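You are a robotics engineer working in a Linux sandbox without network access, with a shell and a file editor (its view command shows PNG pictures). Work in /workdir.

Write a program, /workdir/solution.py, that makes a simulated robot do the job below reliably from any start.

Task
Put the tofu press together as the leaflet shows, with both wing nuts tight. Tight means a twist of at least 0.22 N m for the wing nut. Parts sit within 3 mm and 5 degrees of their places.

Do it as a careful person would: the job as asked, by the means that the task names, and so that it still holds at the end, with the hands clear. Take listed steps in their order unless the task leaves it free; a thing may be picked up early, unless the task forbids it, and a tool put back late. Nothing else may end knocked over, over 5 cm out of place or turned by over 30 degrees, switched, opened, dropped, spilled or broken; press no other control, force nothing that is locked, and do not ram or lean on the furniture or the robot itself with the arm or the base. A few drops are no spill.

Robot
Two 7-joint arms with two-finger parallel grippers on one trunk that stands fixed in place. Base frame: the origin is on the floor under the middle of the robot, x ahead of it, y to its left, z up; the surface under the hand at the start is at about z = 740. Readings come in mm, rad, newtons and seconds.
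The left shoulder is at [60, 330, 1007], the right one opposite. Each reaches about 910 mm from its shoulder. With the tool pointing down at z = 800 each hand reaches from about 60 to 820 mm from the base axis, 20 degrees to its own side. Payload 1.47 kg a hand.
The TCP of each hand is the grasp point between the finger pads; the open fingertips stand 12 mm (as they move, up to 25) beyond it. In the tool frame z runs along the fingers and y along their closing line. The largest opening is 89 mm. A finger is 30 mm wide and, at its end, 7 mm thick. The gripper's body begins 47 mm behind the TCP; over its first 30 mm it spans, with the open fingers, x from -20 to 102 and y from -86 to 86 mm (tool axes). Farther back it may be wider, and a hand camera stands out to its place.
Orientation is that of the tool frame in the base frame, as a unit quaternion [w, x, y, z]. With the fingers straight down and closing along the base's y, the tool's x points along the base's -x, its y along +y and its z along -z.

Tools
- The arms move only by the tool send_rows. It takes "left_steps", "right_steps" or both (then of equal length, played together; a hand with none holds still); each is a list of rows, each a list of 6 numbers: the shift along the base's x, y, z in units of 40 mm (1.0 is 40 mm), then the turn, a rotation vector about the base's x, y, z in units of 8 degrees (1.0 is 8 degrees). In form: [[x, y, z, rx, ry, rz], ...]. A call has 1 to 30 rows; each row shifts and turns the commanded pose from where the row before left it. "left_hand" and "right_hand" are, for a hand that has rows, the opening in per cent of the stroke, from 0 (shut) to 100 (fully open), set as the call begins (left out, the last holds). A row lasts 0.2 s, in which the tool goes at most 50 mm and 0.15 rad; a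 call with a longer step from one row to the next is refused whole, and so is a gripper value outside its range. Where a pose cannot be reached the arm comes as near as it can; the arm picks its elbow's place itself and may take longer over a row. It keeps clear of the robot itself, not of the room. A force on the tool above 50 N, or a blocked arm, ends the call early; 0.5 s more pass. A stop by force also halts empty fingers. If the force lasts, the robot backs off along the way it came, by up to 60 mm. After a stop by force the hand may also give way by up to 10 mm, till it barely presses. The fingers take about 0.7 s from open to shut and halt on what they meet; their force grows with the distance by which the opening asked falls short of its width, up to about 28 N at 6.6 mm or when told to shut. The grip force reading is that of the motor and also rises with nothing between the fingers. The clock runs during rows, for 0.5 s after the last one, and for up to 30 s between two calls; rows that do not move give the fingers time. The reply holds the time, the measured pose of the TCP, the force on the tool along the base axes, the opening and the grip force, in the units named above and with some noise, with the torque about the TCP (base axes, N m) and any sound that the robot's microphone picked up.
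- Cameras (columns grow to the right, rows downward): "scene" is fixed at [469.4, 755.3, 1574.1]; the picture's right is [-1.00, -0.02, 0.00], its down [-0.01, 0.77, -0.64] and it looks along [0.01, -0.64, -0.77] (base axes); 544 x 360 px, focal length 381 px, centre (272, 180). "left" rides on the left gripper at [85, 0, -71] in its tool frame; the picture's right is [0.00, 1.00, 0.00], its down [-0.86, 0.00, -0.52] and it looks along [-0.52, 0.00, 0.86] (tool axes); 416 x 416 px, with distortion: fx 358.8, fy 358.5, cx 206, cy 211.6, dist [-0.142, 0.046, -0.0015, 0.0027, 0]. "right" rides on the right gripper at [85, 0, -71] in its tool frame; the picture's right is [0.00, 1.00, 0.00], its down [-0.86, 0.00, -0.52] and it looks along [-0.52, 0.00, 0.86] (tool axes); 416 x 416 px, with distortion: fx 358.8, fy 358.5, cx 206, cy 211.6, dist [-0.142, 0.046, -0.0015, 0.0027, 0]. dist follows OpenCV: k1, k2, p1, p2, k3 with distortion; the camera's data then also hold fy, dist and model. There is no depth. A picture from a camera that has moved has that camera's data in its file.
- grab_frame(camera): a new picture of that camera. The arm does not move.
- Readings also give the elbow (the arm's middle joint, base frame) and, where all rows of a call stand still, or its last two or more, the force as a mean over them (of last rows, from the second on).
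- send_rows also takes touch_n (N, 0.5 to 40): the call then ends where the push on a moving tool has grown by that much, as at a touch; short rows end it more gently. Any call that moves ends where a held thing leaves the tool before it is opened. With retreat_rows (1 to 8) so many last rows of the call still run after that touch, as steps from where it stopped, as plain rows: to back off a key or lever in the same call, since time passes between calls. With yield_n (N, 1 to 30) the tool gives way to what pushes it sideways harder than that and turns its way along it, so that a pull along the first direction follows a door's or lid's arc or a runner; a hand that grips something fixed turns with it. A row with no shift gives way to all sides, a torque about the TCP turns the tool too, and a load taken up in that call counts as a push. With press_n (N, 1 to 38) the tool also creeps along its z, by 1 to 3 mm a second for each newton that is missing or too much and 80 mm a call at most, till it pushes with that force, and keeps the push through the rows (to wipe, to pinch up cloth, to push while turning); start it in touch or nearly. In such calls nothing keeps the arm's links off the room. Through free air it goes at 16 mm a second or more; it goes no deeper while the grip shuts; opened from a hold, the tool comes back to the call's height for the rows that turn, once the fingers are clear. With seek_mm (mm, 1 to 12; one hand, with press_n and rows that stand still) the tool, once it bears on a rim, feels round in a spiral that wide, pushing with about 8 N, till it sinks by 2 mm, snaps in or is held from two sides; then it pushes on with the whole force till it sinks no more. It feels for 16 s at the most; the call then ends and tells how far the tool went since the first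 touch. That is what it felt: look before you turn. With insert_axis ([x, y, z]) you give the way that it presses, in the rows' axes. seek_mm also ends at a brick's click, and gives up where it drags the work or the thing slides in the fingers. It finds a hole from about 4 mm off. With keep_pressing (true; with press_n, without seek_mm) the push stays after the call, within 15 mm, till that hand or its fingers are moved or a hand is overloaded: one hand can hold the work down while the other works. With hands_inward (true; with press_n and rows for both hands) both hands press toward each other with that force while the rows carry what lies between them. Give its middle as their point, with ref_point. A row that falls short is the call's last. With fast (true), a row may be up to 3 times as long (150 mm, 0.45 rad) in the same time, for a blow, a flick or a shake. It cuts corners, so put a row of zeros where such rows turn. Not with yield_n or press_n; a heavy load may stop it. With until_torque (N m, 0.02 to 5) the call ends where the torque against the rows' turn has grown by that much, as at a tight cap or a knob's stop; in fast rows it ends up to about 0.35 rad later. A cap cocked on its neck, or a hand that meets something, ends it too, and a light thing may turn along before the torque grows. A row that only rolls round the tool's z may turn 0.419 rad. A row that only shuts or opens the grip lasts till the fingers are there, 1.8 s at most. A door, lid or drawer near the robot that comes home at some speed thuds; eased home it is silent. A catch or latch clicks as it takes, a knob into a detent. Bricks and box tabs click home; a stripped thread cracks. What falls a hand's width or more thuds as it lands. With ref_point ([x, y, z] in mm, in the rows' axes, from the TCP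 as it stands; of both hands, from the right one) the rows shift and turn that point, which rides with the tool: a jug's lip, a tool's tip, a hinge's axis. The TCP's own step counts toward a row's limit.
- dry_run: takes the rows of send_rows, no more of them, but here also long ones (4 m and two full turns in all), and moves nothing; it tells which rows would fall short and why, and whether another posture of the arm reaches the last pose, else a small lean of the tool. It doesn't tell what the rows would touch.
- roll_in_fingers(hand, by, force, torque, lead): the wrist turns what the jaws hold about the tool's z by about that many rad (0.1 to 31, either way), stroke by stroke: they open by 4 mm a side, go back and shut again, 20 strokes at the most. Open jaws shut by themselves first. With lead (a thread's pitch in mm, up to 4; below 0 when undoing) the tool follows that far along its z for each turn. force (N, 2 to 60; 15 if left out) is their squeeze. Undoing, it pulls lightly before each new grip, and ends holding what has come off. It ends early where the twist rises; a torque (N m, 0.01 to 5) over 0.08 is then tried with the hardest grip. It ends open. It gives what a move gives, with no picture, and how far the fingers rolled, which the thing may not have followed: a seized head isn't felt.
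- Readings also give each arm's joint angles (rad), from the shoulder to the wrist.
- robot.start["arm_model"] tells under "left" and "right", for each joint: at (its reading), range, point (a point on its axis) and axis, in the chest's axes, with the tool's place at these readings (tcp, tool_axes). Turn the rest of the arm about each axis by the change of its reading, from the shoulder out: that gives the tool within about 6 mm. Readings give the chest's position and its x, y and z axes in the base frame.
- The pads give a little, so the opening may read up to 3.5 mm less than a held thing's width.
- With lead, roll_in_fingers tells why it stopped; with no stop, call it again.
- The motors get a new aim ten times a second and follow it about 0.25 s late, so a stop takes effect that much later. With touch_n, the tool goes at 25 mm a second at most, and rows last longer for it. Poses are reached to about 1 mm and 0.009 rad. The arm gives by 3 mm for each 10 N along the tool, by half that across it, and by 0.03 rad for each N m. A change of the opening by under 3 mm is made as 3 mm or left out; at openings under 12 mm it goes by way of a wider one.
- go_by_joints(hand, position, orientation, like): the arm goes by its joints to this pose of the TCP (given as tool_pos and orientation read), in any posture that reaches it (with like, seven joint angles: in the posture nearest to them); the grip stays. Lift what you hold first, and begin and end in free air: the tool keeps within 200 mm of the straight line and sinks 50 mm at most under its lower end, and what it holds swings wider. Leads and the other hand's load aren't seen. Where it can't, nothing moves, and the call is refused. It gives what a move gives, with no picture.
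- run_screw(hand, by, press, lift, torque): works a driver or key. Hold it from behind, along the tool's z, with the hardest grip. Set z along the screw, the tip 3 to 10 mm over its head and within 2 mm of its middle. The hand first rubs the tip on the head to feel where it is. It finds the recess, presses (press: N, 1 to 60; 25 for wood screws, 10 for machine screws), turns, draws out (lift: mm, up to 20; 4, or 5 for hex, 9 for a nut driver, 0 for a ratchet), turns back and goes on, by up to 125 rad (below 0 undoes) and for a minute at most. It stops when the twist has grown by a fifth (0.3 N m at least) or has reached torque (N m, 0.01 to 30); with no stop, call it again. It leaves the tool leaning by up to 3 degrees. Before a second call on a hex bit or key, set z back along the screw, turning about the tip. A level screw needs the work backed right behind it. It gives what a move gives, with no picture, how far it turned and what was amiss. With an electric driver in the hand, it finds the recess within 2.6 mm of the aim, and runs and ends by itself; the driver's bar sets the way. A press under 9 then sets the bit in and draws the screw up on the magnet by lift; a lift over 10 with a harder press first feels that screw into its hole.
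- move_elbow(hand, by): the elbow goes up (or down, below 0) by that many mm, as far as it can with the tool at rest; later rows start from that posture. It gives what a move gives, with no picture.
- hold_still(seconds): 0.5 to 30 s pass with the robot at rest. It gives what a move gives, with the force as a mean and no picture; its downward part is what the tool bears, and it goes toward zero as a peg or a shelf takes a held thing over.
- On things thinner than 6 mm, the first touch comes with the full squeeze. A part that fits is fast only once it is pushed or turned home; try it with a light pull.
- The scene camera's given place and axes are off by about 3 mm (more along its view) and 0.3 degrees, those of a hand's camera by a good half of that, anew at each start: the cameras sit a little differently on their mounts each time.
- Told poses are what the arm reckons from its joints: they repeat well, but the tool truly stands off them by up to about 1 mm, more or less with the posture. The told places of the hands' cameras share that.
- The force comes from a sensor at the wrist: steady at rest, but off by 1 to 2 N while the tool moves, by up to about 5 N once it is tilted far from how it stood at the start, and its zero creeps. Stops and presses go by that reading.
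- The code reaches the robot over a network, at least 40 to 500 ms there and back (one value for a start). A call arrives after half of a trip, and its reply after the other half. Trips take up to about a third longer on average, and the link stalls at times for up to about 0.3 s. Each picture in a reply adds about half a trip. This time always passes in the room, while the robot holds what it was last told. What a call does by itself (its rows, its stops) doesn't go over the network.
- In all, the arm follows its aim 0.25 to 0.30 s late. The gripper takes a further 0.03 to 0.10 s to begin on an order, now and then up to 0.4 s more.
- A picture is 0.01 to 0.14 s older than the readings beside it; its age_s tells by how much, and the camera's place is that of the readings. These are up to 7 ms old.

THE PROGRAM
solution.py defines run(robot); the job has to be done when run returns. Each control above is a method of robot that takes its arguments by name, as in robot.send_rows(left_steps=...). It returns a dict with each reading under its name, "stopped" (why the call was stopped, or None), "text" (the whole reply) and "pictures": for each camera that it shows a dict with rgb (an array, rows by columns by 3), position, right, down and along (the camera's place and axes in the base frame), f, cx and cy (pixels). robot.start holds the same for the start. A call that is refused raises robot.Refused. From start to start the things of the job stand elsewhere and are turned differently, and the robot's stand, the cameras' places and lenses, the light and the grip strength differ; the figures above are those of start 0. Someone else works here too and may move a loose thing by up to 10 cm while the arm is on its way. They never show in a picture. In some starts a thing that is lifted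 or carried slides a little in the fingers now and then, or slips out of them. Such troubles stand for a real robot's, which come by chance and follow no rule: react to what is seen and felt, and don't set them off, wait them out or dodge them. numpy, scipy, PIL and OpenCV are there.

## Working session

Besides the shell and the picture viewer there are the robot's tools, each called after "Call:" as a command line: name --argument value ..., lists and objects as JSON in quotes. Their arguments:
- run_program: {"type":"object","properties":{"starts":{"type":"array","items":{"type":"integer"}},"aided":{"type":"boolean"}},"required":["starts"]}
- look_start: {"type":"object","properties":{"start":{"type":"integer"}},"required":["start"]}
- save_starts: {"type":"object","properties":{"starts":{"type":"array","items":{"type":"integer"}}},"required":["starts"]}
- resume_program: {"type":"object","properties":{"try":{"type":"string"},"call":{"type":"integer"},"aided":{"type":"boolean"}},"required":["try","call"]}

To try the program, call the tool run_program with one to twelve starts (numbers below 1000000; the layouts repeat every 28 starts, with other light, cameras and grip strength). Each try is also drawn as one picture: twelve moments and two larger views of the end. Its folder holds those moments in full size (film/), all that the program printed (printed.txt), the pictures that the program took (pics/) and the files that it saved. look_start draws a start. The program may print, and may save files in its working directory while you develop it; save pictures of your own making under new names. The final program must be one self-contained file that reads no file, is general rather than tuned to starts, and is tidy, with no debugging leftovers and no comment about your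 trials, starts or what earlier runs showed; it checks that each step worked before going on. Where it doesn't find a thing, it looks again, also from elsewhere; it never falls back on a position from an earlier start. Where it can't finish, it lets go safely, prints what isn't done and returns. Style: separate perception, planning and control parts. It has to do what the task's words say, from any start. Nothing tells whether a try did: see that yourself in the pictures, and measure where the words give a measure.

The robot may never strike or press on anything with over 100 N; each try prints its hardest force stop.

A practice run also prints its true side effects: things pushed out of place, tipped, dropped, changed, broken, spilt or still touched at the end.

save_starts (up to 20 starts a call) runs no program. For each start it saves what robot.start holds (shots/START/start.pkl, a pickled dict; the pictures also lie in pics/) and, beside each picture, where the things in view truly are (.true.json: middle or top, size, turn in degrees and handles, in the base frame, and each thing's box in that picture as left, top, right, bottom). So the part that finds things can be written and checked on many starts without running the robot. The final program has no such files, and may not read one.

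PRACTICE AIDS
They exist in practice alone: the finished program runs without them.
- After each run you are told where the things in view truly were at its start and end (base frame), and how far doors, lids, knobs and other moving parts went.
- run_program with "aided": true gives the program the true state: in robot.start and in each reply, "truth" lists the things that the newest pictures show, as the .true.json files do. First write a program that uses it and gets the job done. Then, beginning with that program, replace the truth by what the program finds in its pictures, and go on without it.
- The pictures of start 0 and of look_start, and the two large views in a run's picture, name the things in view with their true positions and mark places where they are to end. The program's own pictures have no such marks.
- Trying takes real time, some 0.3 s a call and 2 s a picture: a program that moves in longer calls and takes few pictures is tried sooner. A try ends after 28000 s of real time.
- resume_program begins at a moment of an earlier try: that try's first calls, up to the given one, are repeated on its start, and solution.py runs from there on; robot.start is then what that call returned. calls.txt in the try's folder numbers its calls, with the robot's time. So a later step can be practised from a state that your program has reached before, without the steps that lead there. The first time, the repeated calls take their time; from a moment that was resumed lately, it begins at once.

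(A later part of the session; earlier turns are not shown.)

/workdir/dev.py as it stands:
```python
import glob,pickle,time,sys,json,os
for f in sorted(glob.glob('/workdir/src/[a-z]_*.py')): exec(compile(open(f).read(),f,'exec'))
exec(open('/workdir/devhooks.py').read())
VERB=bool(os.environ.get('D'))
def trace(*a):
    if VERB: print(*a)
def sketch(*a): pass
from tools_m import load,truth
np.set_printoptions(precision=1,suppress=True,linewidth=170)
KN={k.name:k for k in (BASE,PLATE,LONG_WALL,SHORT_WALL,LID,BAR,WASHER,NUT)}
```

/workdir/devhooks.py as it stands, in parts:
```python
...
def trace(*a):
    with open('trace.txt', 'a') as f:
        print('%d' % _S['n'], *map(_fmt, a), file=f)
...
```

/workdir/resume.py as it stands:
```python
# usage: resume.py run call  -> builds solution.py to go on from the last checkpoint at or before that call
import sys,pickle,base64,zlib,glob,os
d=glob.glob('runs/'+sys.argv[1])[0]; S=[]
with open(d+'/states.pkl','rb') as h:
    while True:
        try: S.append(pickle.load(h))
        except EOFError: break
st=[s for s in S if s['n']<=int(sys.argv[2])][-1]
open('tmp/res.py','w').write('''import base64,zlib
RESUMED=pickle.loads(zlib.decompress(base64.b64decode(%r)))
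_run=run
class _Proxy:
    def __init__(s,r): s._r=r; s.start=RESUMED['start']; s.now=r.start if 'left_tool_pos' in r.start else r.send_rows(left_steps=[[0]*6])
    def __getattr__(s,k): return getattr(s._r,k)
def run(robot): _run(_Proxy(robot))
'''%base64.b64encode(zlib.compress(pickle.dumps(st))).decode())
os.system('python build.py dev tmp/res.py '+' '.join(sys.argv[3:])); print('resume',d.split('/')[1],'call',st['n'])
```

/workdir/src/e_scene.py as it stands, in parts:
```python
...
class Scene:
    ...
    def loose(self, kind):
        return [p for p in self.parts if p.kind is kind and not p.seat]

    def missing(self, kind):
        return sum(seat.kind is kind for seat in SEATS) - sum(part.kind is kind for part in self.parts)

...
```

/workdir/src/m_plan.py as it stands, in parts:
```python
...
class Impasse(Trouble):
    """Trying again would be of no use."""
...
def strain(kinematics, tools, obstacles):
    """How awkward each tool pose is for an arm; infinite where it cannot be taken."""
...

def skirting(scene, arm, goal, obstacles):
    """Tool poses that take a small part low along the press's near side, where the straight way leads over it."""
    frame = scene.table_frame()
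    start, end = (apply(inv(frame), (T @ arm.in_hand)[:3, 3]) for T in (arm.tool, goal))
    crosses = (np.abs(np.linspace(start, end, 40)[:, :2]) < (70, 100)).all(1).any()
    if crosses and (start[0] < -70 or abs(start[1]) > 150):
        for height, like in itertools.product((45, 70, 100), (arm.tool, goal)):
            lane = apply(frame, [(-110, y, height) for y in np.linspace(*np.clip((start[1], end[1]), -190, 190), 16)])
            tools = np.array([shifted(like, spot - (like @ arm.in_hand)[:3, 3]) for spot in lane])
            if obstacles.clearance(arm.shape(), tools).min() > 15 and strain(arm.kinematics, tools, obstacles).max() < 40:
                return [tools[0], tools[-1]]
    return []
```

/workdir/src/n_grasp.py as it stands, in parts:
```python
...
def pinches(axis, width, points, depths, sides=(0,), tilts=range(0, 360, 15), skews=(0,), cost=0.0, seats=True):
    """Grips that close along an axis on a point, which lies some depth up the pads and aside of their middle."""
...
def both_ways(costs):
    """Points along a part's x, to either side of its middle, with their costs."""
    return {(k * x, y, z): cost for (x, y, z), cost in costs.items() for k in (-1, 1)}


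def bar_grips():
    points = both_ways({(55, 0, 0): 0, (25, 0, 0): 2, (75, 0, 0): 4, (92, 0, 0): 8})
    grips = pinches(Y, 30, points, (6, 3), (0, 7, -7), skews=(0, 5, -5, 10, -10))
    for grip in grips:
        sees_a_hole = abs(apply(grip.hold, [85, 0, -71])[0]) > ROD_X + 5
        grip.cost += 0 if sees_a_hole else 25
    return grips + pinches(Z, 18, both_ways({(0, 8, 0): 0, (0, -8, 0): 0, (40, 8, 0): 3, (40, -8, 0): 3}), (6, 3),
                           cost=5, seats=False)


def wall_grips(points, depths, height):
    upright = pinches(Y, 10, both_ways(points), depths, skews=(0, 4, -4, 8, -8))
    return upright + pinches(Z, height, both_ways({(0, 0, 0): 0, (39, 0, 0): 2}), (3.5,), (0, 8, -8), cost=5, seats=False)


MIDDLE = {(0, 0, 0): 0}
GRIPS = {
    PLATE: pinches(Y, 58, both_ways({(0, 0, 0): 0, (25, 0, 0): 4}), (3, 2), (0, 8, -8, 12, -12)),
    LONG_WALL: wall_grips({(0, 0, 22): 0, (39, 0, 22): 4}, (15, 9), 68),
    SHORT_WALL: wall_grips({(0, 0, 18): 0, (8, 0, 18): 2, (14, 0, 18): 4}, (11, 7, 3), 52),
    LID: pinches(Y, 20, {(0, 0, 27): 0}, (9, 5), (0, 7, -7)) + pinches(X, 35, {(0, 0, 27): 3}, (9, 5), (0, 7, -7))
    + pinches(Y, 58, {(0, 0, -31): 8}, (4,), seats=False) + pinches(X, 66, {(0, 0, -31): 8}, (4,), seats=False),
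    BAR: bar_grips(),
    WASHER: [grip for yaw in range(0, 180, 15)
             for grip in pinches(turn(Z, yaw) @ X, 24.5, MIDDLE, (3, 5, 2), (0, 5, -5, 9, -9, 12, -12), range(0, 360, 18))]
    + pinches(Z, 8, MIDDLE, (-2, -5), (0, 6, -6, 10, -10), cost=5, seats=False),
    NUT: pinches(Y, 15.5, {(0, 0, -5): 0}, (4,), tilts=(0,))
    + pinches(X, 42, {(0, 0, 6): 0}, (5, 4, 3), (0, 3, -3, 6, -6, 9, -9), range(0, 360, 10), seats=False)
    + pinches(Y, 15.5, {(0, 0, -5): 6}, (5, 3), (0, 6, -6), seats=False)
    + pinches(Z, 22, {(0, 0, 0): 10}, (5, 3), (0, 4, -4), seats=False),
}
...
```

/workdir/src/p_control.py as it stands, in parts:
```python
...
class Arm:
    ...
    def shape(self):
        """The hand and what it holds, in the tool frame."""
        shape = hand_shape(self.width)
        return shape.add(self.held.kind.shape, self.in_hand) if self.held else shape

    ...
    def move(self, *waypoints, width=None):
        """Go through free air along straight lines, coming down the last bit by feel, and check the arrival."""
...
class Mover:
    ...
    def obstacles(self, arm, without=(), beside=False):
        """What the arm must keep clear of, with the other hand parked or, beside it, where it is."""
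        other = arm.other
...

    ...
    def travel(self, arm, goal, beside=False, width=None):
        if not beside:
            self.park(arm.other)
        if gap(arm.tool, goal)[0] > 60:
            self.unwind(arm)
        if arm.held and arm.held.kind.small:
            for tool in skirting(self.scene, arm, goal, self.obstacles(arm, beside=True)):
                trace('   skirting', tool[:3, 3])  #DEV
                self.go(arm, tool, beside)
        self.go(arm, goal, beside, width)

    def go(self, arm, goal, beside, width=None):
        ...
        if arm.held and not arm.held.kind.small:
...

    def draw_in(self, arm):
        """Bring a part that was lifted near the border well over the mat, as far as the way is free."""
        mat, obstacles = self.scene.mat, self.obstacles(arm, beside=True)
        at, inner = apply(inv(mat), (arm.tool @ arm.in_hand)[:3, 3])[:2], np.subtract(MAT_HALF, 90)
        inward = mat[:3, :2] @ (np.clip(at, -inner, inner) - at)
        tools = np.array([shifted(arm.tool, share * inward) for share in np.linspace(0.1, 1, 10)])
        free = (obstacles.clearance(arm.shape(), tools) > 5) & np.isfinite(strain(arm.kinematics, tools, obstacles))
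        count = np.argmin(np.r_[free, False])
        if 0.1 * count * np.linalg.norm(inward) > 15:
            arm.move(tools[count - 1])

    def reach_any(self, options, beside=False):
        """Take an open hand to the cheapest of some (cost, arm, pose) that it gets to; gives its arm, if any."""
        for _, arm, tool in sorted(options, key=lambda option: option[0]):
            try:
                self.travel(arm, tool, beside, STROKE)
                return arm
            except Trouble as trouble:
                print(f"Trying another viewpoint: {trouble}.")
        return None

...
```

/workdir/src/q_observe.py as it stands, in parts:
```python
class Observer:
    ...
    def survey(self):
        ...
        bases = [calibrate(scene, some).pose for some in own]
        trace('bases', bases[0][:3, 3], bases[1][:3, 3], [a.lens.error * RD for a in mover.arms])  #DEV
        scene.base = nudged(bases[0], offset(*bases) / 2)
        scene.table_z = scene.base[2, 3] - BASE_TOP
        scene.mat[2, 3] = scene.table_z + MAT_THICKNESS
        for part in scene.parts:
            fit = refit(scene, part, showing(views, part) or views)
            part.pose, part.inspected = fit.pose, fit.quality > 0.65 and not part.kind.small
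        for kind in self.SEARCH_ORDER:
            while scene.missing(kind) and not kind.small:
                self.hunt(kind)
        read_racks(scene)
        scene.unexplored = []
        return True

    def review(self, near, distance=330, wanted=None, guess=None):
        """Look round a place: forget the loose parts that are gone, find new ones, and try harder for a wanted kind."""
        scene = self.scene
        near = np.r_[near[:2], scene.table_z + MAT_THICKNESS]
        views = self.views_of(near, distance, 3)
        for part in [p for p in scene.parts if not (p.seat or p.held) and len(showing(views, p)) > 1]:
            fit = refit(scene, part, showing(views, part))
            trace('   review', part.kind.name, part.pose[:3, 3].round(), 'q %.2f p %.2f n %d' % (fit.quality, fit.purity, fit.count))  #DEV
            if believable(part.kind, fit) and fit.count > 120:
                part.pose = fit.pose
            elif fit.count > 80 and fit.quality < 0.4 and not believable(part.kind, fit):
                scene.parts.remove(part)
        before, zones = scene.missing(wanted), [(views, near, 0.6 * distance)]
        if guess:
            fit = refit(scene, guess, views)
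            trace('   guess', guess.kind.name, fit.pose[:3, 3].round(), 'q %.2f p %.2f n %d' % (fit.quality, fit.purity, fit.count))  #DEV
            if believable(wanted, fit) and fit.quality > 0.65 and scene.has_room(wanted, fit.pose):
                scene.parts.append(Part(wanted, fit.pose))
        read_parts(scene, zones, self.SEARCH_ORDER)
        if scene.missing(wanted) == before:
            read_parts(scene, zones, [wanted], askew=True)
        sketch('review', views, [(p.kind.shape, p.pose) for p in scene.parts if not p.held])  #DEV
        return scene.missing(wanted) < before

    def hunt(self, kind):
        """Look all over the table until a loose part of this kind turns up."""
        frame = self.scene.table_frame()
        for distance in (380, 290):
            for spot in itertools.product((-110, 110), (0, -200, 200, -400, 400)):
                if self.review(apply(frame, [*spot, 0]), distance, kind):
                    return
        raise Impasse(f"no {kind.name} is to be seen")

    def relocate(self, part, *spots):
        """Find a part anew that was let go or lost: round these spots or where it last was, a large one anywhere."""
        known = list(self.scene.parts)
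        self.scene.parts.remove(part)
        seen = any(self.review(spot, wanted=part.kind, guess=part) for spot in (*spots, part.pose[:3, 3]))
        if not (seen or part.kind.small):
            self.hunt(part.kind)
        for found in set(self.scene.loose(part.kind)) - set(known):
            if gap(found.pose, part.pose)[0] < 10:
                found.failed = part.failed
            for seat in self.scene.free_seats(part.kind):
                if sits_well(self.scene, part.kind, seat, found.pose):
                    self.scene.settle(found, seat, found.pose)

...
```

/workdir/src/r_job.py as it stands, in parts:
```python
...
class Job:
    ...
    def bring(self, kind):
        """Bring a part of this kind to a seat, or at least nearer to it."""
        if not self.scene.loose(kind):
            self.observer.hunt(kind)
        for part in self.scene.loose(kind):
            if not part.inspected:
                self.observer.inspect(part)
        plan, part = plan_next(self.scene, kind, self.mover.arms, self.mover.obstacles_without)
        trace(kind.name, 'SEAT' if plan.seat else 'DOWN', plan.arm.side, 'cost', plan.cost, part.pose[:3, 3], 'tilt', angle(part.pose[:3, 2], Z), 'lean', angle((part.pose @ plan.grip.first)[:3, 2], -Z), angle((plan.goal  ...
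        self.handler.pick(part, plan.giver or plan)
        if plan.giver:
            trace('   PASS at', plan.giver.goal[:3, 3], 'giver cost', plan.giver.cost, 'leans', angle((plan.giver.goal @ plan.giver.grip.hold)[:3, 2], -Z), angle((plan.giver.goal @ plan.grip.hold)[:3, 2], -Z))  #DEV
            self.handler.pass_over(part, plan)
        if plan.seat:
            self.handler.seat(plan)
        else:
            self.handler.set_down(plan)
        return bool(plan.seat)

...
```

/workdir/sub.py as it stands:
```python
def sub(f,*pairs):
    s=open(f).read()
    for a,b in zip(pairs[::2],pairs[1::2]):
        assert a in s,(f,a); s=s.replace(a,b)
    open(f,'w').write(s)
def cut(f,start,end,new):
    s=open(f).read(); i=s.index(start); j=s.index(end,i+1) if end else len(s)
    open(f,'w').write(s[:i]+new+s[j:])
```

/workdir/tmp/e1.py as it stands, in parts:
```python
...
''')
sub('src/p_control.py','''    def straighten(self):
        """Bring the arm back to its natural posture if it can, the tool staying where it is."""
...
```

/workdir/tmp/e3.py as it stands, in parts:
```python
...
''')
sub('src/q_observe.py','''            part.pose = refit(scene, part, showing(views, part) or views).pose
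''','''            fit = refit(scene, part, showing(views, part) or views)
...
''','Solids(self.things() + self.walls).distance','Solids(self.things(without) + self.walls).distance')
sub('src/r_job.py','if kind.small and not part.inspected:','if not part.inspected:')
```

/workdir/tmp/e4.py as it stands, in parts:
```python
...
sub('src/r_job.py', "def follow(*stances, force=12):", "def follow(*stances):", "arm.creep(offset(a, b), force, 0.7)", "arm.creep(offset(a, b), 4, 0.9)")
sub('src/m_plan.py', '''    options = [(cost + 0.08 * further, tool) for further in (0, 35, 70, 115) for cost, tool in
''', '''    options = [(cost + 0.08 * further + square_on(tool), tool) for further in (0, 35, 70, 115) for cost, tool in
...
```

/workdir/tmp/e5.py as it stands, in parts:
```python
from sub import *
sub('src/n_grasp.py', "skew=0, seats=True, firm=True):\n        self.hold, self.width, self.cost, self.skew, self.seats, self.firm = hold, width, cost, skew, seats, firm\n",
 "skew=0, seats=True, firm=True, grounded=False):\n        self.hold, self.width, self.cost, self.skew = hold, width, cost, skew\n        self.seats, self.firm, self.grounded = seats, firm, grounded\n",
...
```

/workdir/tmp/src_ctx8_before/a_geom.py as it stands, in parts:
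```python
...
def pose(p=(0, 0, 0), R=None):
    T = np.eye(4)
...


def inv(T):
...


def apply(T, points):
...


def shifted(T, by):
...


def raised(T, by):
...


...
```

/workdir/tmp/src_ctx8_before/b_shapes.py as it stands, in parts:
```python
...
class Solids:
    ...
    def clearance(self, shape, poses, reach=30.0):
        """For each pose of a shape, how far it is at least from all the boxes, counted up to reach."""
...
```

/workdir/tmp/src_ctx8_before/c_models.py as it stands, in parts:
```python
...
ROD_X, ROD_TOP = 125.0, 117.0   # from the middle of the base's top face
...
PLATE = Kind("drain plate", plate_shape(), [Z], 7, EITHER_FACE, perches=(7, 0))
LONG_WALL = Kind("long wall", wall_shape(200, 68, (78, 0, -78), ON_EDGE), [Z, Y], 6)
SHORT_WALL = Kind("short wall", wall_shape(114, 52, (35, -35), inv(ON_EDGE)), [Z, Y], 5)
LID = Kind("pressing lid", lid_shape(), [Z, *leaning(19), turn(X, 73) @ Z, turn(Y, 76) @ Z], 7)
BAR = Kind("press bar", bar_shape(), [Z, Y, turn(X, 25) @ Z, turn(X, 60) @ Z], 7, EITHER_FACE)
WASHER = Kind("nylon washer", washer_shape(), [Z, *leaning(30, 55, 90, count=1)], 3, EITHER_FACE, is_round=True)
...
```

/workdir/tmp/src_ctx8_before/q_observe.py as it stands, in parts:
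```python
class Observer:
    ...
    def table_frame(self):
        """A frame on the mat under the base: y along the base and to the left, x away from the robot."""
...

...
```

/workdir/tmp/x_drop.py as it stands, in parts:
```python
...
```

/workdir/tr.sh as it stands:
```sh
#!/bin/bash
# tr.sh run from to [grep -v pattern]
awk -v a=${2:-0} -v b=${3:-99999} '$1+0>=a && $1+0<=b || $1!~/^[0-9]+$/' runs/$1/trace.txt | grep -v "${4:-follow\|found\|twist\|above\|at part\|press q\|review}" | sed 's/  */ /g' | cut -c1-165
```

```bash
cd /workdir && export OMP_NUM_THREADS=1; (timeout 560 python t_falls.py test '*1_*' > tmp/o1.txt 2>&1 &); time timeout 560 python t_falls.py test '*2_*' > tmp/o2.txt 2>&1; sleep 20; cat tmp/o1.txt tmp/o2.txt | sort | sed 's/\. / /g;s/\.\]/]/g;s/  */ /g'
```

```text
dra1_17 [500 50] [-39 209 17] x-tilt -8 tilt 8 SEAT w58 cost 7 1s
dra1_26 [500 50] [-59 100 26] x-tilt -0 tilt 0 SEAT w58 cost 12 0s
dra1_35 [450 150] [-35 218 16] x-tilt -7 tilt 8 SEAT w58 cost 9 0s
dra1_44 [450 150] [-12 150 80] x-tilt -72 tilt 72 SEAT w58 cost 25 1s
dra1_8 [450 150] [-37 181 21] x-tilt -7 tilt 10 SEAT w58 cost 5 0s
dra2_17 [650 -0] [ -5 277 11] x-tilt -2 tilt 9 NONE 2s
dra2_26 [650 -0] [ 33 152 26] x-tilt -10 tilt 163 SEAT w58 cost 53 1s
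dra2_35 [400 100] [-22 301 13] x-tilt 0 tilt 3 SEAT w58 cost 20 0s
dra2_44 [450 -0] [-58 296 11] x-tilt -0 tilt 0 SEAT w58 cost 4 1s
dra2_8 [650 -0] [-70 248 11] x-tilt -4 tilt 5 SEAT w58 cost 8 0s
lon1_0 [450 150] [59 1 31] x-tilt 2 tilt 97 SEAT PASS w68 cost 17 26s
lon1_13 [650 -0] [ 40 283 45] x-tilt 20 tilt 85 SEAT PASS w68 cost 15 19s
lon1_18 [650 -0] [105 252 15] x-tilt -0 tilt 74 SEAT PASS w68 cost 23 9s
lon1_22 [600 -0] [119 308 16] x-tilt 0 tilt 90 SEAT PASS w68 cost 16 14s
lon1_27 [600 -0] [ 97 226 15] x-tilt -5 tilt 89 SEAT PASS w68 cost 17 13s
lon1_31 [450 -0] [ 65 156 45] x-tilt -6 tilt 136 SEAT PASS w68 cost 43 11s
lon1_36 [400 100] [91 77 25] x-tilt 0 tilt 94 SEAT PASS w68 cost 17 23s
lon1_4 [450 150] [130 219 17] x-tilt -4 tilt 88 SEAT PASS w68 cost 16 14s
lon1_40 [500 50] [149 270 15] x-tilt -3 tilt 77 SEAT PASS w68 cost 15 13s
lon1_9 [450 150] [115 291 16] x-tilt -0 tilt 90 SEAT PASS w68 cost 13 14s
lon2_0 [450 150] [-38 140 56] x-tilt 0 tilt 164 DOWN 180 w10 cost 93 2s
lon2_13 [450 150] [ 72 226 16] x-tilt -4 tilt 87 SEAT PASS w68 cost 16 14s
lon2_18 [450 150] [113 254 14] x-tilt -5 tilt 90 SEAT PASS w68 cost 15 13s
lon2_22 [450 150] [ 94 216 48] x-tilt 26 tilt 72 DOWN 0 w10 cost 60 1s
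lon2_27 [400 100] [-18 133 58] x-tilt -7 tilt 19 SEAT w10 cost 7 1s
lon2_31 [600 -0] [116 250 15] x-tilt -4 tilt 93 SEAT PASS w68 cost 18 13s
lon2_36 [600 -0] [-29 160 54] x-tilt -12 tilt 15 SEAT w10 cost 7 1s
lon2_4 [450 150] [ 51 121 54] x-tilt 15 tilt 80 SEAT PASS w68 cost 16 23s
lon2_40 [450 -0] [ 72 111 28] x-tilt -3 tilt 122 NONE 1s
lon2_9 [500 50] [127 201 14] x-tilt 6 tilt 90 SEAT PASS w68 cost 15 18s
pre1_11 [600 -0] [ 87 -264 45] x-tilt -2 tilt 17 SEAT w20 cost 8 0s
pre1_14 [650 -0] [ 93 -65 24] x-tilt 5 tilt 16 SEAT w30 cost 21 1s
pre1_16 [400 100] [ 9 -352 36] x-tilt -0 tilt 0 SEAT w20 cost 3 0s
pre1_2 [650 -0] [-75 -91 62] x-tilt -72 tilt 75 SEAT w20 cost 15 0s
pre1_20 [400 100] [ -9 -430 12] x-tilt -0 tilt 120 SEAT PASS w66 cost 14 27s
pre1_23 [400 100] [ 69 -24 37] x-tilt 0 tilt 90 NONE 2s
pre1_25 [450 150] [-184 -365 32] x-tilt 8 tilt 14 SEAT w20 cost 4 0s
pre1_29 [650 -0] [ 90 -325 27] x-tilt 18 tilt 110 SEAT PASS w66 cost 18 15s
pre1_32 [450 150] [ 52 -14 90] x-tilt 34 tilt 35 SEAT w30 cost 14 2s
pre1_34 [450 -0] [ 81 -458 12] x-tilt 14 tilt 110 SEAT PASS w66 cost 14 17s
pre1_38 [400 100] [ 21 -219 20] x-tilt 0 tilt 107 SEAT w35 cost 61 1s
pre1_41 [450 -0] [125 -39 9] x-tilt -0 tilt 0 SEAT w30 cost 5 2s
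pre1_43 [500 50] [ 74 -336 25] x-tilt 10 tilt 109 SEAT PASS w66 cost 14 19s
pre1_5 [400 100] [148 43 9] x-tilt 0 tilt 0 SEAT w30 cost 3 2s
pre1_7 [450 -0] [ -30 -190 22] x-tilt 0 tilt 104 SEAT PASS w66 cost 10 21s
pre2_11 [400 100] [ 21 -453 22] x-tilt 0 tilt 0 SEAT w20 cost 1 1s
pre2_14 [600 -0] [186 -6 7] x-tilt -4 tilt 8 SEAT w30 cost 36 1s
pre2_16 [450 150] [-104 -56 35] x-tilt -56 tilt 122 SEAT PASS w58 cost 16 32s
pre2_2 [600 -0] [ 90 -44 41] x-tilt 0 tilt 109 SEAT PASS w35 cost 35 6s
pre2_20 [450 150] [-117 -375 20] x-tilt 0 tilt 107 SEAT w35 cost 58 1s
pre2_23 [450 150] [141 18 9] x-tilt -0 tilt 0 SEAT w30 cost 3 2s
pre2_25 [400 100] [ -17 -190 30] x-tilt 24 tilt 108 SEAT PASS w66 cost 17 32s
pre2_29 [500 50] [ -0 -198 46] x-tilt 0 tilt 28 SEAT w20 cost 7 0s
pre2_32 [450 150] [83 -2 15] x-tilt -0 tilt 90 NONE 2s
pre2_34 [450 150] [ 122 -439 14] x-tilt 19 tilt 111 SEAT PASS w66 cost 15 17s
pre2_38 [650 -0] [ 171 -311 37] x-tilt 9 tilt 32 SEAT w35 cost 44 0s
pre2_41 [450 -0] [122 9 25] x-tilt 6 tilt 46 SEAT w30 cost 22 1s
pre2_43 [500 -50] [ -61 -378 20] x-tilt 0 tilt 107 SEAT w35 cost 64 1s
pre2_5 [500 50] [110 72 17] x-tilt -0 tilt 103 DOWN 40 w18 cost 46 1s
pre2_7 [450 150] [ 69 -202 27] x-tilt -0 tilt 95 SEAT w35 cost 39 0s
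sho1_1 [450 150] [21 26 87] x-tilt -0 tilt 90 SEAT PASS w52 cost 28 39s
sho1_10 [500 50] [ 59 -92 73] x-tilt 41 tilt 122 SEAT PASS w52 cost 45 14s
sho1_12 [450 150] [105 -90 41] x-tilt -3 tilt 130 DOWN 130 w10 cost 155 3s
sho1_15 [500 -50] [ 77 -185 35] x-tilt 14 tilt 134 DOWN 180 w10 cost 57 5s
sho1_19 [500 50] [ 147 -207 12] x-tilt 4 tilt 114 NONE 2s
sho1_21 [500 -50] [ 160 -157 13] x-tilt 10 tilt 121 SEAT PASS w52 cost 50 6s
sho1_24 [450 150] [ -22 -163 21] x-tilt 5 tilt 63 SEAT PASS w52 cost 23 20s
sho1_28 [600 -0] [ 27 -36 87] x-tilt -0 tilt 90 SEAT PASS w52 cost 23 33s
sho1_3 [650 -0] [ -1 -112 82] x-tilt 48 tilt 48 SEAT PASS w52 cost 56 14s
sho1_30 [500 -50] [ 102 -227 14] x-tilt 4 tilt 78 SEAT PASS w52 cost 26 27s
sho1_33 [500 -50] [ 91 -96 25] x-tilt -0 tilt 96 SEAT PASS w52 cost 32 7s
sho2_1 [450 150] [40 14 87] x-tilt 0 tilt 90 SEAT PASS w52 cost 26 39s
sho2_10 [450 150] [ 4 47 87] x-tilt 0 tilt 90 SEAT PASS w52 cost 29 39s
sho2_12 [450 -0] [ -36 -212 13] x-tilt 0 tilt 109 NONE 1s
sho2_15 [500 -50] [ 93 -249 10] x-tilt -0 tilt 76 DOWN 90 w52 cost 44 2s
sho2_19 [450 -0] [-18 61 87] x-tilt 0 tilt 90 SEAT PASS w52 cost 26 38s
sho2_21 [400 100] [ -37 -179 21] x-tilt 12 tilt 94 SEAT PASS w52 cost 26 22s
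sho2_24 [650 -0] [ 28 -34 87] x-tilt 0 tilt 90 SEAT PASS w52 cost 37 24s
sho2_28 [650 -0] [ 131 -250 16] x-tilt 0 tilt 90 SEAT PASS w52 cost 42 11s
sho2_3 [650 -0] [ 100 -231 25] x-tilt 0 tilt 158 NONE 1s
sho2_30 [400 100] [ 161 -226 6] x-tilt 5 tilt 64 SEAT PASS w52 cost 27 20s
sho2_33 [650 -0] [ 85 -185 17] x-tilt 10 tilt 97 SEAT PASS w52 cost 38 10s
sho2_37 [650 -0] [ 63 -158 24] x-tilt -12 tilt 108 SEAT PASS w52 cost 52 12s
sho2_39 [600 -0] [ 11 -113 74] x-tilt 32 tilt 148 NONE 3s
sho2_42 [450 -0] [ -39 -178 21] x-tilt 11 tilt 91 SEAT PASS w52 cost 20 21s
sho2_6 [650 -0] [ 143 -236 15] x-tilt 6 tilt 63 SEAT w10 cost 62 1s
real	7m14.003s
user	7m5.971s
sys	0m0.442s
```

```bash
cd /workdir && python - <<'E'
from sub import *
cut('src/n_grasp.py','def bar_grips():','    WASHER: [grip','''def bar_grips():
    points = both_ways({(55, 0, 0): 0, (25, 0, 0): 2, (75, 0, 0): 4, (92, 0, 0): 8})
    grips = pinches(Y, 30, points, (6, 3), (0, 7, -7), skews=(0, 5, -5, 10, -10))
    for grip in grips:
        sees_a_hole = abs(apply(grip.hold, [85, 0, -71])[0]) > ROD_X + 5
        grip.cost += 0 if sees_a_hole else 25
    edges = both_ways({(x, y, 0): 0.07 * x for x in (0, 40, 85, 115) for y in (8, -8)})
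    return grips + pinches(Z, 18, edges, (6, 3, 0), skews=(0, 12, -12), cost=5, seats=False)


def wall_grips(points, depths, length, height):
    """By the upper edge; to pick up a wall that has fallen, also across it or by whatever edge stands out."""
    places = (0, 20, length / 2 - 18, length / 2 - 8) if length < 150 else (0, 39, 60, 88)
    rim = {(x, 0, z): 0.08 * x for x in places for z in (height / 2 - 8, 0, 8 - height / 2) if z or x == places[-1]}
    return (pinches(Y, 10, both_ways(points), depths, skews=(0, 4, -4, 8, -8))
            + pinches(Z, height, both_ways({(x, 0, 0): 0.08 * x for x in places}), (3.5, 1, -1.5), (0, 8, -8),
                      skews=(0, 10, -10), cost=5, seats=False)
            + pinches(Y, 10, both_ways(rim), (10, 4), skews=(0, 15, -15), cost=12, seats=False))


MIDDLE = {(0, 0, 0): 0}
GRIPS = {
    PLATE: pinches(Y, 58, both_ways({(0, 0, 0): 0, (25, 0, 0): 4}), (3, 2), (0, 8, -8, 12, -12))
    + pinches(Y, 58, both_ways({(25, 0, 0): 0, (55, 0, 0): 4, (72, 0, 0): 8}), (3, 0), skews=(0, 10, -10), seats=False),
    LONG_WALL: wall_grips({(0, 0, 22): 0, (39, 0, 22): 4}, (15, 9), 200, 68),
    SHORT_WALL: wall_grips({(0, 0, 18): 0, (8, 0, 18): 2, (14, 0, 18): 4}, (11, 7, 3), 114, 52),
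    LID: pinches(Y, 20, {(0, 0, 27): 0}, (9, 5), (0, 7, -7)) + pinches(X, 35, {(0, 0, 27): 3}, (9, 5), (0, 7, -7))
    + pinches(Y, 58, {(0, 0, -31): 8}, (4,), seats=False) + pinches(X, 66, {(0, 0, -31): 8}, (4,), seats=False),
    BAR: bar_grips(),
''')
E
export OMP_NUM_THREADS=1; time python -c "
from dev import *
print({k.name:len(g) for k,g in GRIPS.items()})"; (python t_falls.py test dra2_17 lon2_40 lon2_0 lon2_22 pre1_23 pre2_32 sho1_12 > tmp/o1.txt 2>&1 &); python t_falls.py test sho1_15 sho1_19 sho2_12 sho2_15 sho2_3 sho2_39 sho1_30 > tmp/o2.txt; sleep 10;  cat tmp/o1.txt tmp/o2.txt | sort | sed 's/\. / /g;s/\.\]/]/g;s/  */ /g'
```

```text
{'drain plate': 3168, 'long wall': 15120, 'short wall': 17280, 'pressing lid': 672, 'press bar': 17568, 'nylon washer': 10560, 'wing nut': 2090}
dra2_17 [650 -0] [ -5 277 11] x-tilt -2 tilt 9 DOWN 7 w58 cost 82 2s
lon2_0 [450 150] [-38 140 56] x-tilt 0 tilt 164 SEAT PASS w10 cost 32 13s
lon2_22 [450 150] [ 94 216 48] x-tilt 26 tilt 72 DOWN 0 w10 cost 60 2s
lon2_40 [450 -0] [ 72 111 28] x-tilt -3 tilt 122 SEAT PASS w68 cost 28 17s
pre1_23 [400 100] [ 69 -24 37] x-tilt 0 tilt 90 DOWN 140 w18 cost 56 3s
pre2_32 [450 150] [83 -2 15] x-tilt -0 tilt 90 SEAT PASS w18 cost 28 17s
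sho1_12 [450 150] [105 -90 41] x-tilt -3 tilt 130 SEAT PASS w10 cost 52 9s
sho1_15 [500 -50] [ 77 -185 35] x-tilt 14 tilt 134 SEAT PASS w10 cost 41 19s
sho1_19 [500 50] [ 147 -207 12] x-tilt 4 tilt 114 DOWN 90 w52 cost 110 5s
sho1_30 [500 -50] [ 102 -227 14] x-tilt 4 tilt 78 SEAT PASS w52 cost 22 32s
sho2_12 [450 -0] [ -36 -212 13] x-tilt 0 tilt 109 SEAT PASS w52 cost 28 33s
sho2_15 [500 -50] [ 93 -249 10] x-tilt -0 tilt 76 DOWN 0 PASS w52 cost 51 9s
sho2_3 [650 -0] [ 100 -231 25] x-tilt 0 tilt 158 NONE 3s
sho2_39 [600 -0] [ 11 -113 74] x-tilt 32 tilt 148 SEAT PASS w10 cost 32 24s
real	0m2.336s
user	0m2.206s
sys	0m0.072s
```

```bash
cd /workdir && echo "SEED=2; DROPS={'short wall':[0.1,0.35,0.8],'pressing lid':[0.1,0.6],'press bar':[0.2]}" > tmp/x_b.py; cat tmp/x_drop.py >> tmp/x_b.py; python resume.py 030_start133 176 tmp/x_b.py; sed -n 170,180p runs/030_start133/calls.txt | cut -c1-100
```

```text
2731 lines
resume 030_start133 call 176
170 402.5 s send_rows
171 404.0 s send_rows
172 405.6 s send_rows
173 408.2 s send_rows
174 411.3 s send_rows
175 411.8 s grab_frame
176 412.5 s grab_frame
177 415.9 s send_rows
178 417.4 s send_rows
179 420.2 s send_rows
180 421.8 s send_rows
```

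Call:
resume_program --try "030_start133" --call 176

```text
start 133: the program ran to its end; ended at 1636 s after 493 calls; force stops 0; side effects: tp follower1 on the floor; picture: runs/031_start133/film.png
truly, at the start (base frame, mm): drain plate middle [405.0, 295.0, 765.0], turned -90.0 degrees; long wall middle [495.0, 295.0, 788.0], turned -90.0 degrees; long wall middle [575.0, 295.0, 788.0], turned -90.0 degrees; short wall middle [425.0, -245.0, 780.0], turned -90.0 degrees; short wall middle [500.0, -245.0, 780.0], turned -90.0 degrees; short wall middle [575.0, -245.0, 780.0], turned -90.0 degrees; pressing lid middle [503.0, -443.0, 786.0], turned -124.0 degrees; pressing lid middle [367.0, -386.0, 791.0], turned -178.0 degrees; press bar middle [575.0, 0.0, 763.0], turned -90.0 degrees; nylon washer middle [297.0, 24.0, 758.0], turned -108.0 degrees; nylon washer middle [282.0, -65.0, 752.0], turned 29.0 degrees; wing nut middle [623.0, -333.0, 748.0], turned 64.0 degrees; wing nut middle [355.0, -300.0, 765.0], turned -90.0 degrees; press base middle [450.0, 0.0, 823.0], turned -90.0 degrees; tofu press board middle [450.0, 0.0, 753.0], turned -90.0 degrees; tofu press leaflet middle [815.0, -280.0, 873.0], turned -89.0 degrees
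truly, at the end (base frame, mm): drain plate middle [450.0, 0.0, 780.0], turned 90.0 degrees; long wall middle [416.0, 0.0, 802.0], turned 90.0 degrees; long wall middle [486.0, 0.0, 802.0], turned -90.0 degrees; short wall middle [451.0, 0.0, 810.0], turned 0.0 degrees; short wall middle [451.0, 78.0, 810.0], turned 180.0 degrees; short wall middle [451.0, -78.0, 810.0], turned 0.0 degrees; pressing lid middle [432.0, -260.0, 774.0], turned -119.0 degrees; press bar middle [579.0, -1.0, 763.0], turned -90.0 degrees; nylon washer middle [297.0, 24.0, 758.0], turned -108.0 degrees; wing nut middle [623.0, -333.0, 748.0], turned 64.0 degrees; wing nut middle [355.0, -300.0, 765.0], turned -90.0 degrees
Trying again: the short wall has slipped out.
Trying again: the short wall has slipped out.
Trying again: the short wall has slipped out.
Trying again: the fingers met something short of the short wall.
Trying again: the fingers met something short of the short wall.
Trying again: the fingers met something short of the short wall.
Trying again: the pressing lid has slipped out.
Trying again: the pressing lid has slipped out.
Trying another viewpoint: the left hand was stopped 76 mm and 13 degrees from its aim.
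Trying another viewpoint: the left hand was stopped 83 mm and 33 degrees from its aim.
Giving up: no pressing lid is to be seen.
Not done: a pressing lid is not in place; a pressing lid is not in place; a press bar is not in place; a nylon washer is not in place; a nylon washer is not in place; a wing nut is not in place; a wing nut is not in place; the wing nuts are not tight.
```

```bash
cd /workdir && ./tr.sh 031_start133 0 700 "above\|twist\|push\|press q\|held q\|False 0 False\| end \| left [0-9-]\|torque grew\|review \|gripped" | cut -c1-190 | head -120
```

```text
176 long wall SEAT right cost 30.1 [530.1 105.5 774.2] tilt 121.5 lean 120.3 15.0 w 10 skew 0 firm True to [485.1 -1.4 800.5] 0.06
180 confirm [-0.1 0.4 -0.1 -0.1 -0.8 0.7] q 0.84 p 0.94 n 242
182 at part [-0.9 -0.4 0.3 -0.0 0.0 -0.1] False
184 PASS at [338.2 174.0 888.6] giver cost 7.4 leans 65.0 25.0
190 held out [0.3 -0.3 -0.6 -0.3 0.0 -0.0] q 0.79 n 306
192 at part [-0.5 0.2 0.6 0.2 0.0 0.3] False
221 seated? q 0.75 425 [-0.2 0.3 0.1 0.1 0.1 0.0]
221 short wall SEAT right cost 0.64 [499.7 -246.1 778.4] tilt 0.05 lean 0.05 0.07 w 10 skew 0 firm True to [450.0 -0.9 808.7] 0.07
225 confirm [-0.1 -0.0 -0.1 0.0 0.0 -0.0] q 0.90 p 0.91 n 119
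227 at part [0.1 0.7 -0.1 0.0 0.1 -0.2] False
230 INJECT drop short wall [483.5 -228.4 860.6]
232 TROUBLE the short wall has slipped out
240 guess short wall [499.0 -246.0 778.0] q 0.13 p -0.05 n 522
240 found short wall [482.0 -227.0 779.0] q 0.89 p 0.84 n 546
240 found wing nut [623.0 -334.0 746.0] q 0.71 p 0.59 n 403
246 inspect short wall [481.4 -226.9 778.4] ((0 0.87 0.71) (0 0.87 0.71) (0 0.87 0.71) (0 0.87 0.71))
246 short wall SEAT right cost 0.64 [481.4 -226.9 778.4] tilt 0.07 lean 0.07 0.07 w 10 skew 0 firm True to [450.0 -0.9 808.7] 0.07
249 confirm [0.0 0.2 -0.2 0.1 -0.0 0.0] q 0.87 p 0.90 n 119
251 at part [-0.2 -0.2 0.0 0.3 0.2 0.0] False
254 INJECT drop short wall [457.6 -135.5 952.4]
256 TROUBLE the short wall has slipped out
264 guess short wall [482.0 -225.0 778.0] q 0.06 p -0.98 n 556
270 guess short wall [482.0 -228.0 778.0] q 0.05 p -0.99 n 624
270 found short wall [579.0 -246.0 779.0] q 0.55 p 0.92 n 611
277 inspect short wall [578.9 -246.5 779.1] ((12 0.63 0.89) (12 0.63 0.89) (12 0.54 0.89) (98 0.20 0.47))
277 short wall SEAT right cost 0.65 [424.7 -245.9 778.5] tilt 0.16 lean 0.16 0.07 w 10 skew 0 firm True to [450.0 -0.9 808.7] 0.07
280 confirm [-0.1 0.1 -0.2 0.1 -0.1 -0.0] q 0.89 p 0.91 n 119
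283 at part [-0.0 -0.1 0.2 -0.1 0.1 -0.2] False
287 INJECT drop short wall [441.2 16.7 889.0]
289 TROUBLE the short wall has slipped out
293 strayed right [-1.3 0.2 1.7 2.2 -0.0 0.9 1.9] [0.4 -0.0 0.0 2.2 0.3 1.0 1.7]
294 still strayed right [-1.4 0.1 1.8 2.2 0.1 0.9 1.8]
301 guess short wall [424.0 -245.0 778.0] q 0.10 p -0.94 n 191
301 found short wall [442.0 13.0 809.0] q 0.87 p 0.84 n 526
307 inspect short wall [442.1 12.6 808.7] ((0 0.84 0.75) (0 0.84 0.75) (0 0.84 0.75) (86 0.18 0.41))
307 short wall SEAT right cost 15.4 [578.9 -246.5 779.1] tilt 12.3 lean 32.2 30.0 w 10 skew 0 firm True to [449.8 -78.9 808.8] 0.07
310 confirm [-0.2 1.5 -0.3 -0.1 0.2 -0.2] q 0.64 p 0.88 n 119
312 at part [-5.0 12.9 -22.0 -0.1 0.0 0.0] True
312 TROUBLE the fingers met something short of the short wall
322 inspect short wall [579.1 -246.4 779.2] ((12 0.53 0.86) (12 0.53 0.86) (97 0.21 0.52) (90 0.19 0.44))
322 short wall SEAT right cost 17.8 [579.1 -246.4 779.2] tilt 12.3 lean 32.2 30.0 w 10 skew 0 firm True to [449.8 -78.9 808.8] 0.07
325 confirm [-0.7 -0.9 -0.3 -0.2 0.3 -0.0] q 0.59 p 0.86 n 119
327 at part [-5.1 -14.0 -23.5 -0.2 -0.4 -0.0] True
327 TROUBLE the fingers met something short of the short wall
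337 inspect short wall [578.8 -246.6 779.3] ((12 0.66 0.85) (0 0.18 0.60) (0 0.18 0.60) (90 0.18 0.48))
337 short wall SEAT right cost 21.1 [578.8 -246.6 779.3] tilt 12.4 lean 32.2 30.0 w 10 skew 0 firm True to [449.8 -78.9 808.8] 0.07
340 confirm [0.7 0.9 0.0 0.4 -1.5 -0.0] q 0.85 p 0.90 n 120
342 at part [-4.9 15.1 -24.7 -0.0 -0.2 0.4] True
342 TROUBLE the fingers met something short of the short wall
345 strayed right [-0.9 0.8 1.1 1.7 -0.2 1.1 -1.4] [-0.1 0.5 0.0 1.7 0.5 1.2 -1.9]
352 inspect short wall [579.0 -246.4 779.1] ((12 0.68 0.86) (0 0.25 0.73) (85 0.25 0.65) (90 0.20 0.60))
352 short wall SEAT right cost 24.9 [579.0 -246.4 779.1] tilt 12.4 lean 19.4 15.0 w 10 skew 0 firm True to [449.8 -78.9 808.8] 0.07
355 confirm [-0.5 -0.2 -0.0 0.0 -0.5 0.0] q 0.79 p 0.90 n 82
357 at part [0.6 -0.6 0.2 0.2 -0.1 -0.1] False
378 seated? q 0.86 221 [0.3 -0.3 0.0 -0.0 0.4 -0.0]
378 short wall SEAT left cost 37.7 [442.1 12.6 808.7] tilt 0.07 lean 8.1 0.07 w 10 skew -8 firm True to [450.3 -1.4 808.5] 0.07
382 confirm [-0.4 1.3 -0.2 -0.0 -0.1 -0.0] q 0.64 p 0.80 n 211
384 at part [-0.7 -0.2 -2.0 0.3 0.2 -0.3] False
402 seated? q 0.84 261 [-0.3 0.0 -0.0 0.0 -0.0 -0.0]
415 found short wall [512.0 -262.0 764.0] q 0.66 p 0.47 n 468
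423 inspect short wall [513.0 -261.0 765.7] ((95 0.88 0.82) (90 0.45 0.72) (90 0.45 0.72) (90 0.45 0.72))
423 short wall SEAT left cost 25.5 [513.0 -261.0 765.7] tilt 94.7 lean 97.1 30.0 w 10 skew 0 firm True to [450.1 78.2 808.1] 0.05
426 confirm [-0.1 0.4 -0.4 0.1 0.2 -0.1] q 0.89 p 0.86 n 186
428 at part [-0.7 0.7 0.5 -0.1 -0.2 -0.2] False
430 PASS at [344.8 -187.8 890.2] giver cost 7.4 leans 65.0 25.0
436 held out [-0.3 0.0 0.0 0.1 0.2 -0.0] q 0.74 n 158
439 at part [-0.3 0.4 -0.7 -0.2 0.6 -0.2] False
443 strayed left [-1.0 -0.4 2.0 2.1 0.7 0.5 1.1] [1.1 0.2 -0.0 2.2 -0.0 0.4 1.6]
444 still strayed left [-1.4 -0.2 2.4 2.2 0.3 0.4 1.4]
462 seated? q 0.89 221 [0.5 -0.5 0.0 0.1 -0.3 0.1]
462 pressing lid SEAT right cost 2.9 [503.3 -445.0 784.7] tilt 14.2 lean 14.2 0.09 w 20 skew 0 firm True to [450.6 -38.5 819.6] 0.09
466 confirm [-0.4 0.3 0.7 0.4 0.2 -0.5] q 0.75 p 0.85 n 206
468 at part [0.0 -0.8 -0.2 0.2 0.1 -0.0] False
472 INJECT drop pressing lid [491.2 -301.6 856.3]
474 TROUBLE the pressing lid has slipped out
482 guess pressing lid [503.0 -444.0 785.0] q 0.04 p -0.99 n 625
482 found pressing lid [431.0 -261.0 773.0] q 0.68 p 0.91 n 574
490 inspect pressing lid [431.3 -260.6 773.1] ((107 0.68 0.88) (77 0.20 0.45) (20 0.19 0.45) (19 0.19 0.45))
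490 pressing lid SEAT right cost 5.3 [366.3 -387.0 789.4] tilt 0.10 lean 15.1 15.0 w 20 skew 0 firm True to [450.6 -38.5 819.6] 0.09
493 confirm [-0.4 0.1 -0.0 -0.0 -0.1 -0.1] q 0.74 p 0.92 n 205
495 at part [-0.1 -0.2 1.2 -0.0 -0.0 -0.1] False
499 INJECT drop pressing lid [420.3 -113.1 953.2]
500 SOUND heard: thud
501 TROUBLE the pressing lid has slipped out
509 guess pressing lid [366.0 -387.0 789.0] q 0.03 p -0.98 n 222
515 guess pressing lid [366.0 -391.0 789.0] q 0.08 p -0.99 n 618
519 strayed right [-0.2 -0.5 0.9 2.2 0.5 1.0 -0.2] [0.9 -0.3 -0.0 2.3 -0.1 0.9 0.2]
```

View /workdir/runs/031_start133/film.png

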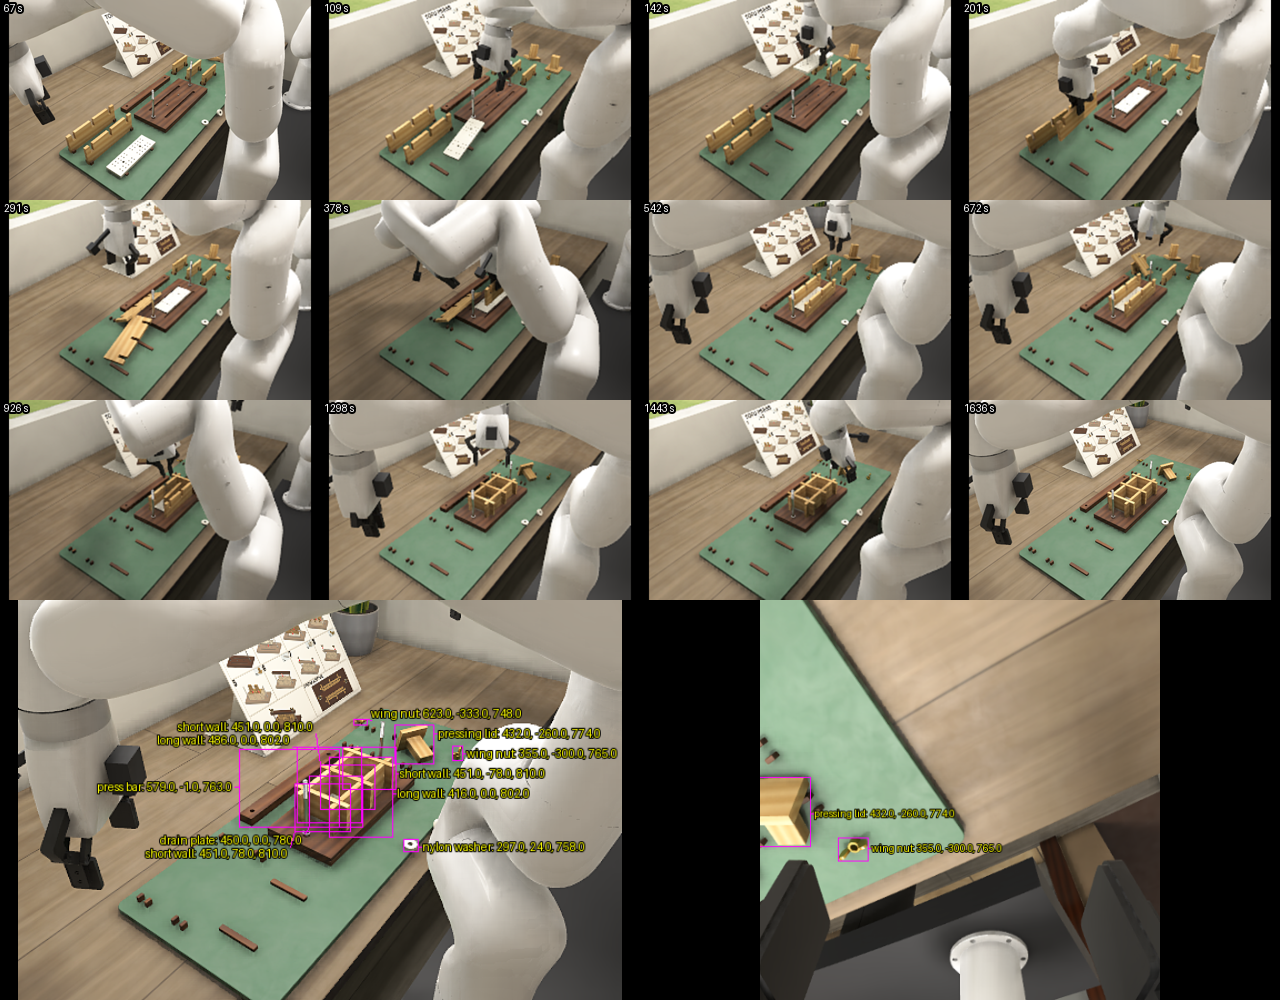

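```bash
cd /workdir && python - <<'E'
from sub import *
sub('src/q_observe.py',
'''        for kind in self.SEARCH_ORDER:
            while scene.missing(kind) and not kind.small:
                self.hunt(kind)
        read_racks''','''        self.account_for_large_parts()
        read_racks''',
'''        if scene.missing(wanted) == before:
''','''        if scene.missing(wanted) == before or not wanted.small:
''',
'''        """Look all over the table until a loose part of this kind turns up."""
        frame = self.scene.table_frame()
        for distance in (380, 290):
            for spot in itertools.product((-110, 110), (0, -200, 200, -400, 400)):
                if self.review(apply(frame, [*spot, 0]), distance, kind):
                    return
        raise Impasse(f"no {kind.name} is to be seen")
''','''        """Look all over the table for a loose part of this kind; tells whether one turns up."""
        frame = self.scene.table_frame()
        return any(self.review(apply(frame, [x, y, 0]), kind, distance)
                   for distance in (380, 290) for x in (-110, 110) for y in (0, -200, 200, -400, 400))

    def account_for_large_parts(self):
        """Hunt for the large parts whose places are not known, lest a hand run into them."""
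        for kind in self.SEARCH_ORDER:
            for _ in range(0 if kind.small else self.scene.missing(kind)):
                if not (self.scene.missing(kind) and self.hunt(kind)):
                    break
''',
'def review(self, near, distance=330, wanted=None, guess=None):','def review(self, near, wanted, distance=330, guess=None):',
'''        seen = any(self.review(spot, wanted=part.kind, guess=part) for spot in (*spots, part.pose[:3, 3]))
        if not (seen or part.kind.small):
            self.hunt(part.kind)
''','''        for spot in (*spots, part.pose[:3, 3]):
            seen = self.review(spot, part.kind, guess=part)
            if seen and (part.kind.small or not self.scene.missing(part.kind)):
                break
        self.account_for_large_parts()
''')
sub('src/r_job.py',
'''        if not self.scene.loose(kind):
            self.observer.hunt(kind)
''','''        if not (self.scene.loose(kind) or self.observer.hunt(kind)):
            raise Impasse(f"no {kind.name} is to be seen")
''')
cut('src/m_plan.py','def skirting(',None,'''def skirting(scene, arm, goal, obstacles):
    """Tool poses that take a small part low along the press's near side, where the straight way leads over it."""
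    frame = scene.table_frame()
    start, end = (apply(inv(frame), (T @ arm.in_hand)[:3, 3]) for T in (arm.tool, goal))
    crosses = (np.abs(np.linspace(start, end, 40)[:, :2]) < (70, 100)).all(1).any()
    if arm.held.kind.small and crosses and (start[0] < -70 or abs(start[1]) > 150):
        for height, like in itertools.product((45, 70, 100), (arm.tool, goal)):
            lane = apply(frame, [(-110, y, height) for y in np.linspace(*np.clip((start[1], end[1]), -190, 190), 16)])
            tools = np.array([shifted(like, spot - (like @ arm.in_hand)[:3, 3]) for spot in lane])
            if obstacles.clearance(arm.shape(), tools).min() > 15 and strain(arm.kinematics, tools, obstacles).max() < 40:
                return [tools[0], tools[-1]]
    return []


def free_stretch(arm, start, way, obstacles, room, least):
    """The end of the part of a straight way that leaves a hand this room, if it is long enough: one pose or none."""
    tools = np.array([shifted(start, share * way) for share in np.linspace(0.05, 1, 20)])
    free = (obstacles.clearance(arm.shape(), tools) > room) & (strain(arm.kinematics, tools, obstacles) < 60)
    count = np.argmin(np.r_[free, False])
    return [tools[count - 1]] if 0.05 * count * np.linalg.norm(way) > least else []


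def low_way(scene, arm, goal, obstacles):
    """Tool poses on the way to a goal that keep a carried part from being higher up than it has to be."""
    way = ((goal - arm.tool) @ arm.in_hand)[:3, 3]
    level = free_stretch(arm, raised(arm.tool, 20), way * [1, 1, 0], obstacles, 24, 60) if way[2] > 60 else []
    return skirting(scene, arm, goal, obstacles) or level


''')
sub('src/p_control.py',
'''        if arm.held and arm.held.kind.small:
            for tool in skirting(self.scene, arm, goal, self.obstacles(arm, beside=True)):
                trace('   skirting', tool[:3, 3])  #DEV
                self.go(arm, tool, beside)
''','''        for tool in low_way(self.scene, arm, goal, self.obstacles(arm, beside=True)) if arm.held else []:
            trace('   low way', tool[:3, 3])  #DEV
            self.go(arm, tool, beside)
''')
cut('src/p_control.py','        tools = np.array([shifted(arm.tool, share * inward)','\n    def reach_any','''        for tool in free_stretch(arm, arm.tool, inward, obstacles, 5, 15):
            arm.move(tool)
''')
E
grep -n "def draw_in" -A10 src/p_control.py; grep -n "def read_parts" -A6 src/f_read.py
echo "SEED=3; DROPS={'press bar':[0.2],'nylon washer':[0.1,0.5],'wing nut':[0.1,0.6]}" > tmp/x_b.py; cat tmp/x_drop.py >> tmp/x_b.py; python resume.py 031_start133 490 tmp/x_b.py
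```

```text
225:    def draw_in(self, arm):
226-        """Bring a part that was lifted near the border well over the mat, as far as the way is free."""
227-        mat, obstacles = self.scene.mat, self.obstacles(arm, beside=True)
228-        at, inner = apply(inv(mat), (arm.tool @ arm.in_hand)[:3, 3])[:2], np.subtract(MAT_HALF, 90)
229-        inward = mat[:3, :2] @ (np.clip(at, -inner, inner) - at)
230-        for tool in free_stretch(arm, arm.tool, inward, obstacles, 5, 15):
231-            arm.move(tool)
232-
233-    def reach_any(self, options, beside=False):
234-        """Take an open hand to the cheapest of some (cost, arm, pose) that it gets to; gives its arm, if any."""
235-        for _, arm, tool in sorted(options, key=lambda option: option[0]):
98:def read_parts(scene, zones, kinds, askew=False):
99-    """Search zones (views, middle, reach) for the parts of these kinds that are not yet known."""
100-    count = None
101-    while count != len(scene.parts):
102-        count = len(scene.parts)
103-        for kind in filter(scene.missing, kinds):
104-            fits = [(fit, zone[0]) for zone in zones for fit in candidates(scene, kind, askew, *zone)]
2746 lines
resume 031_start133 call 482
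```

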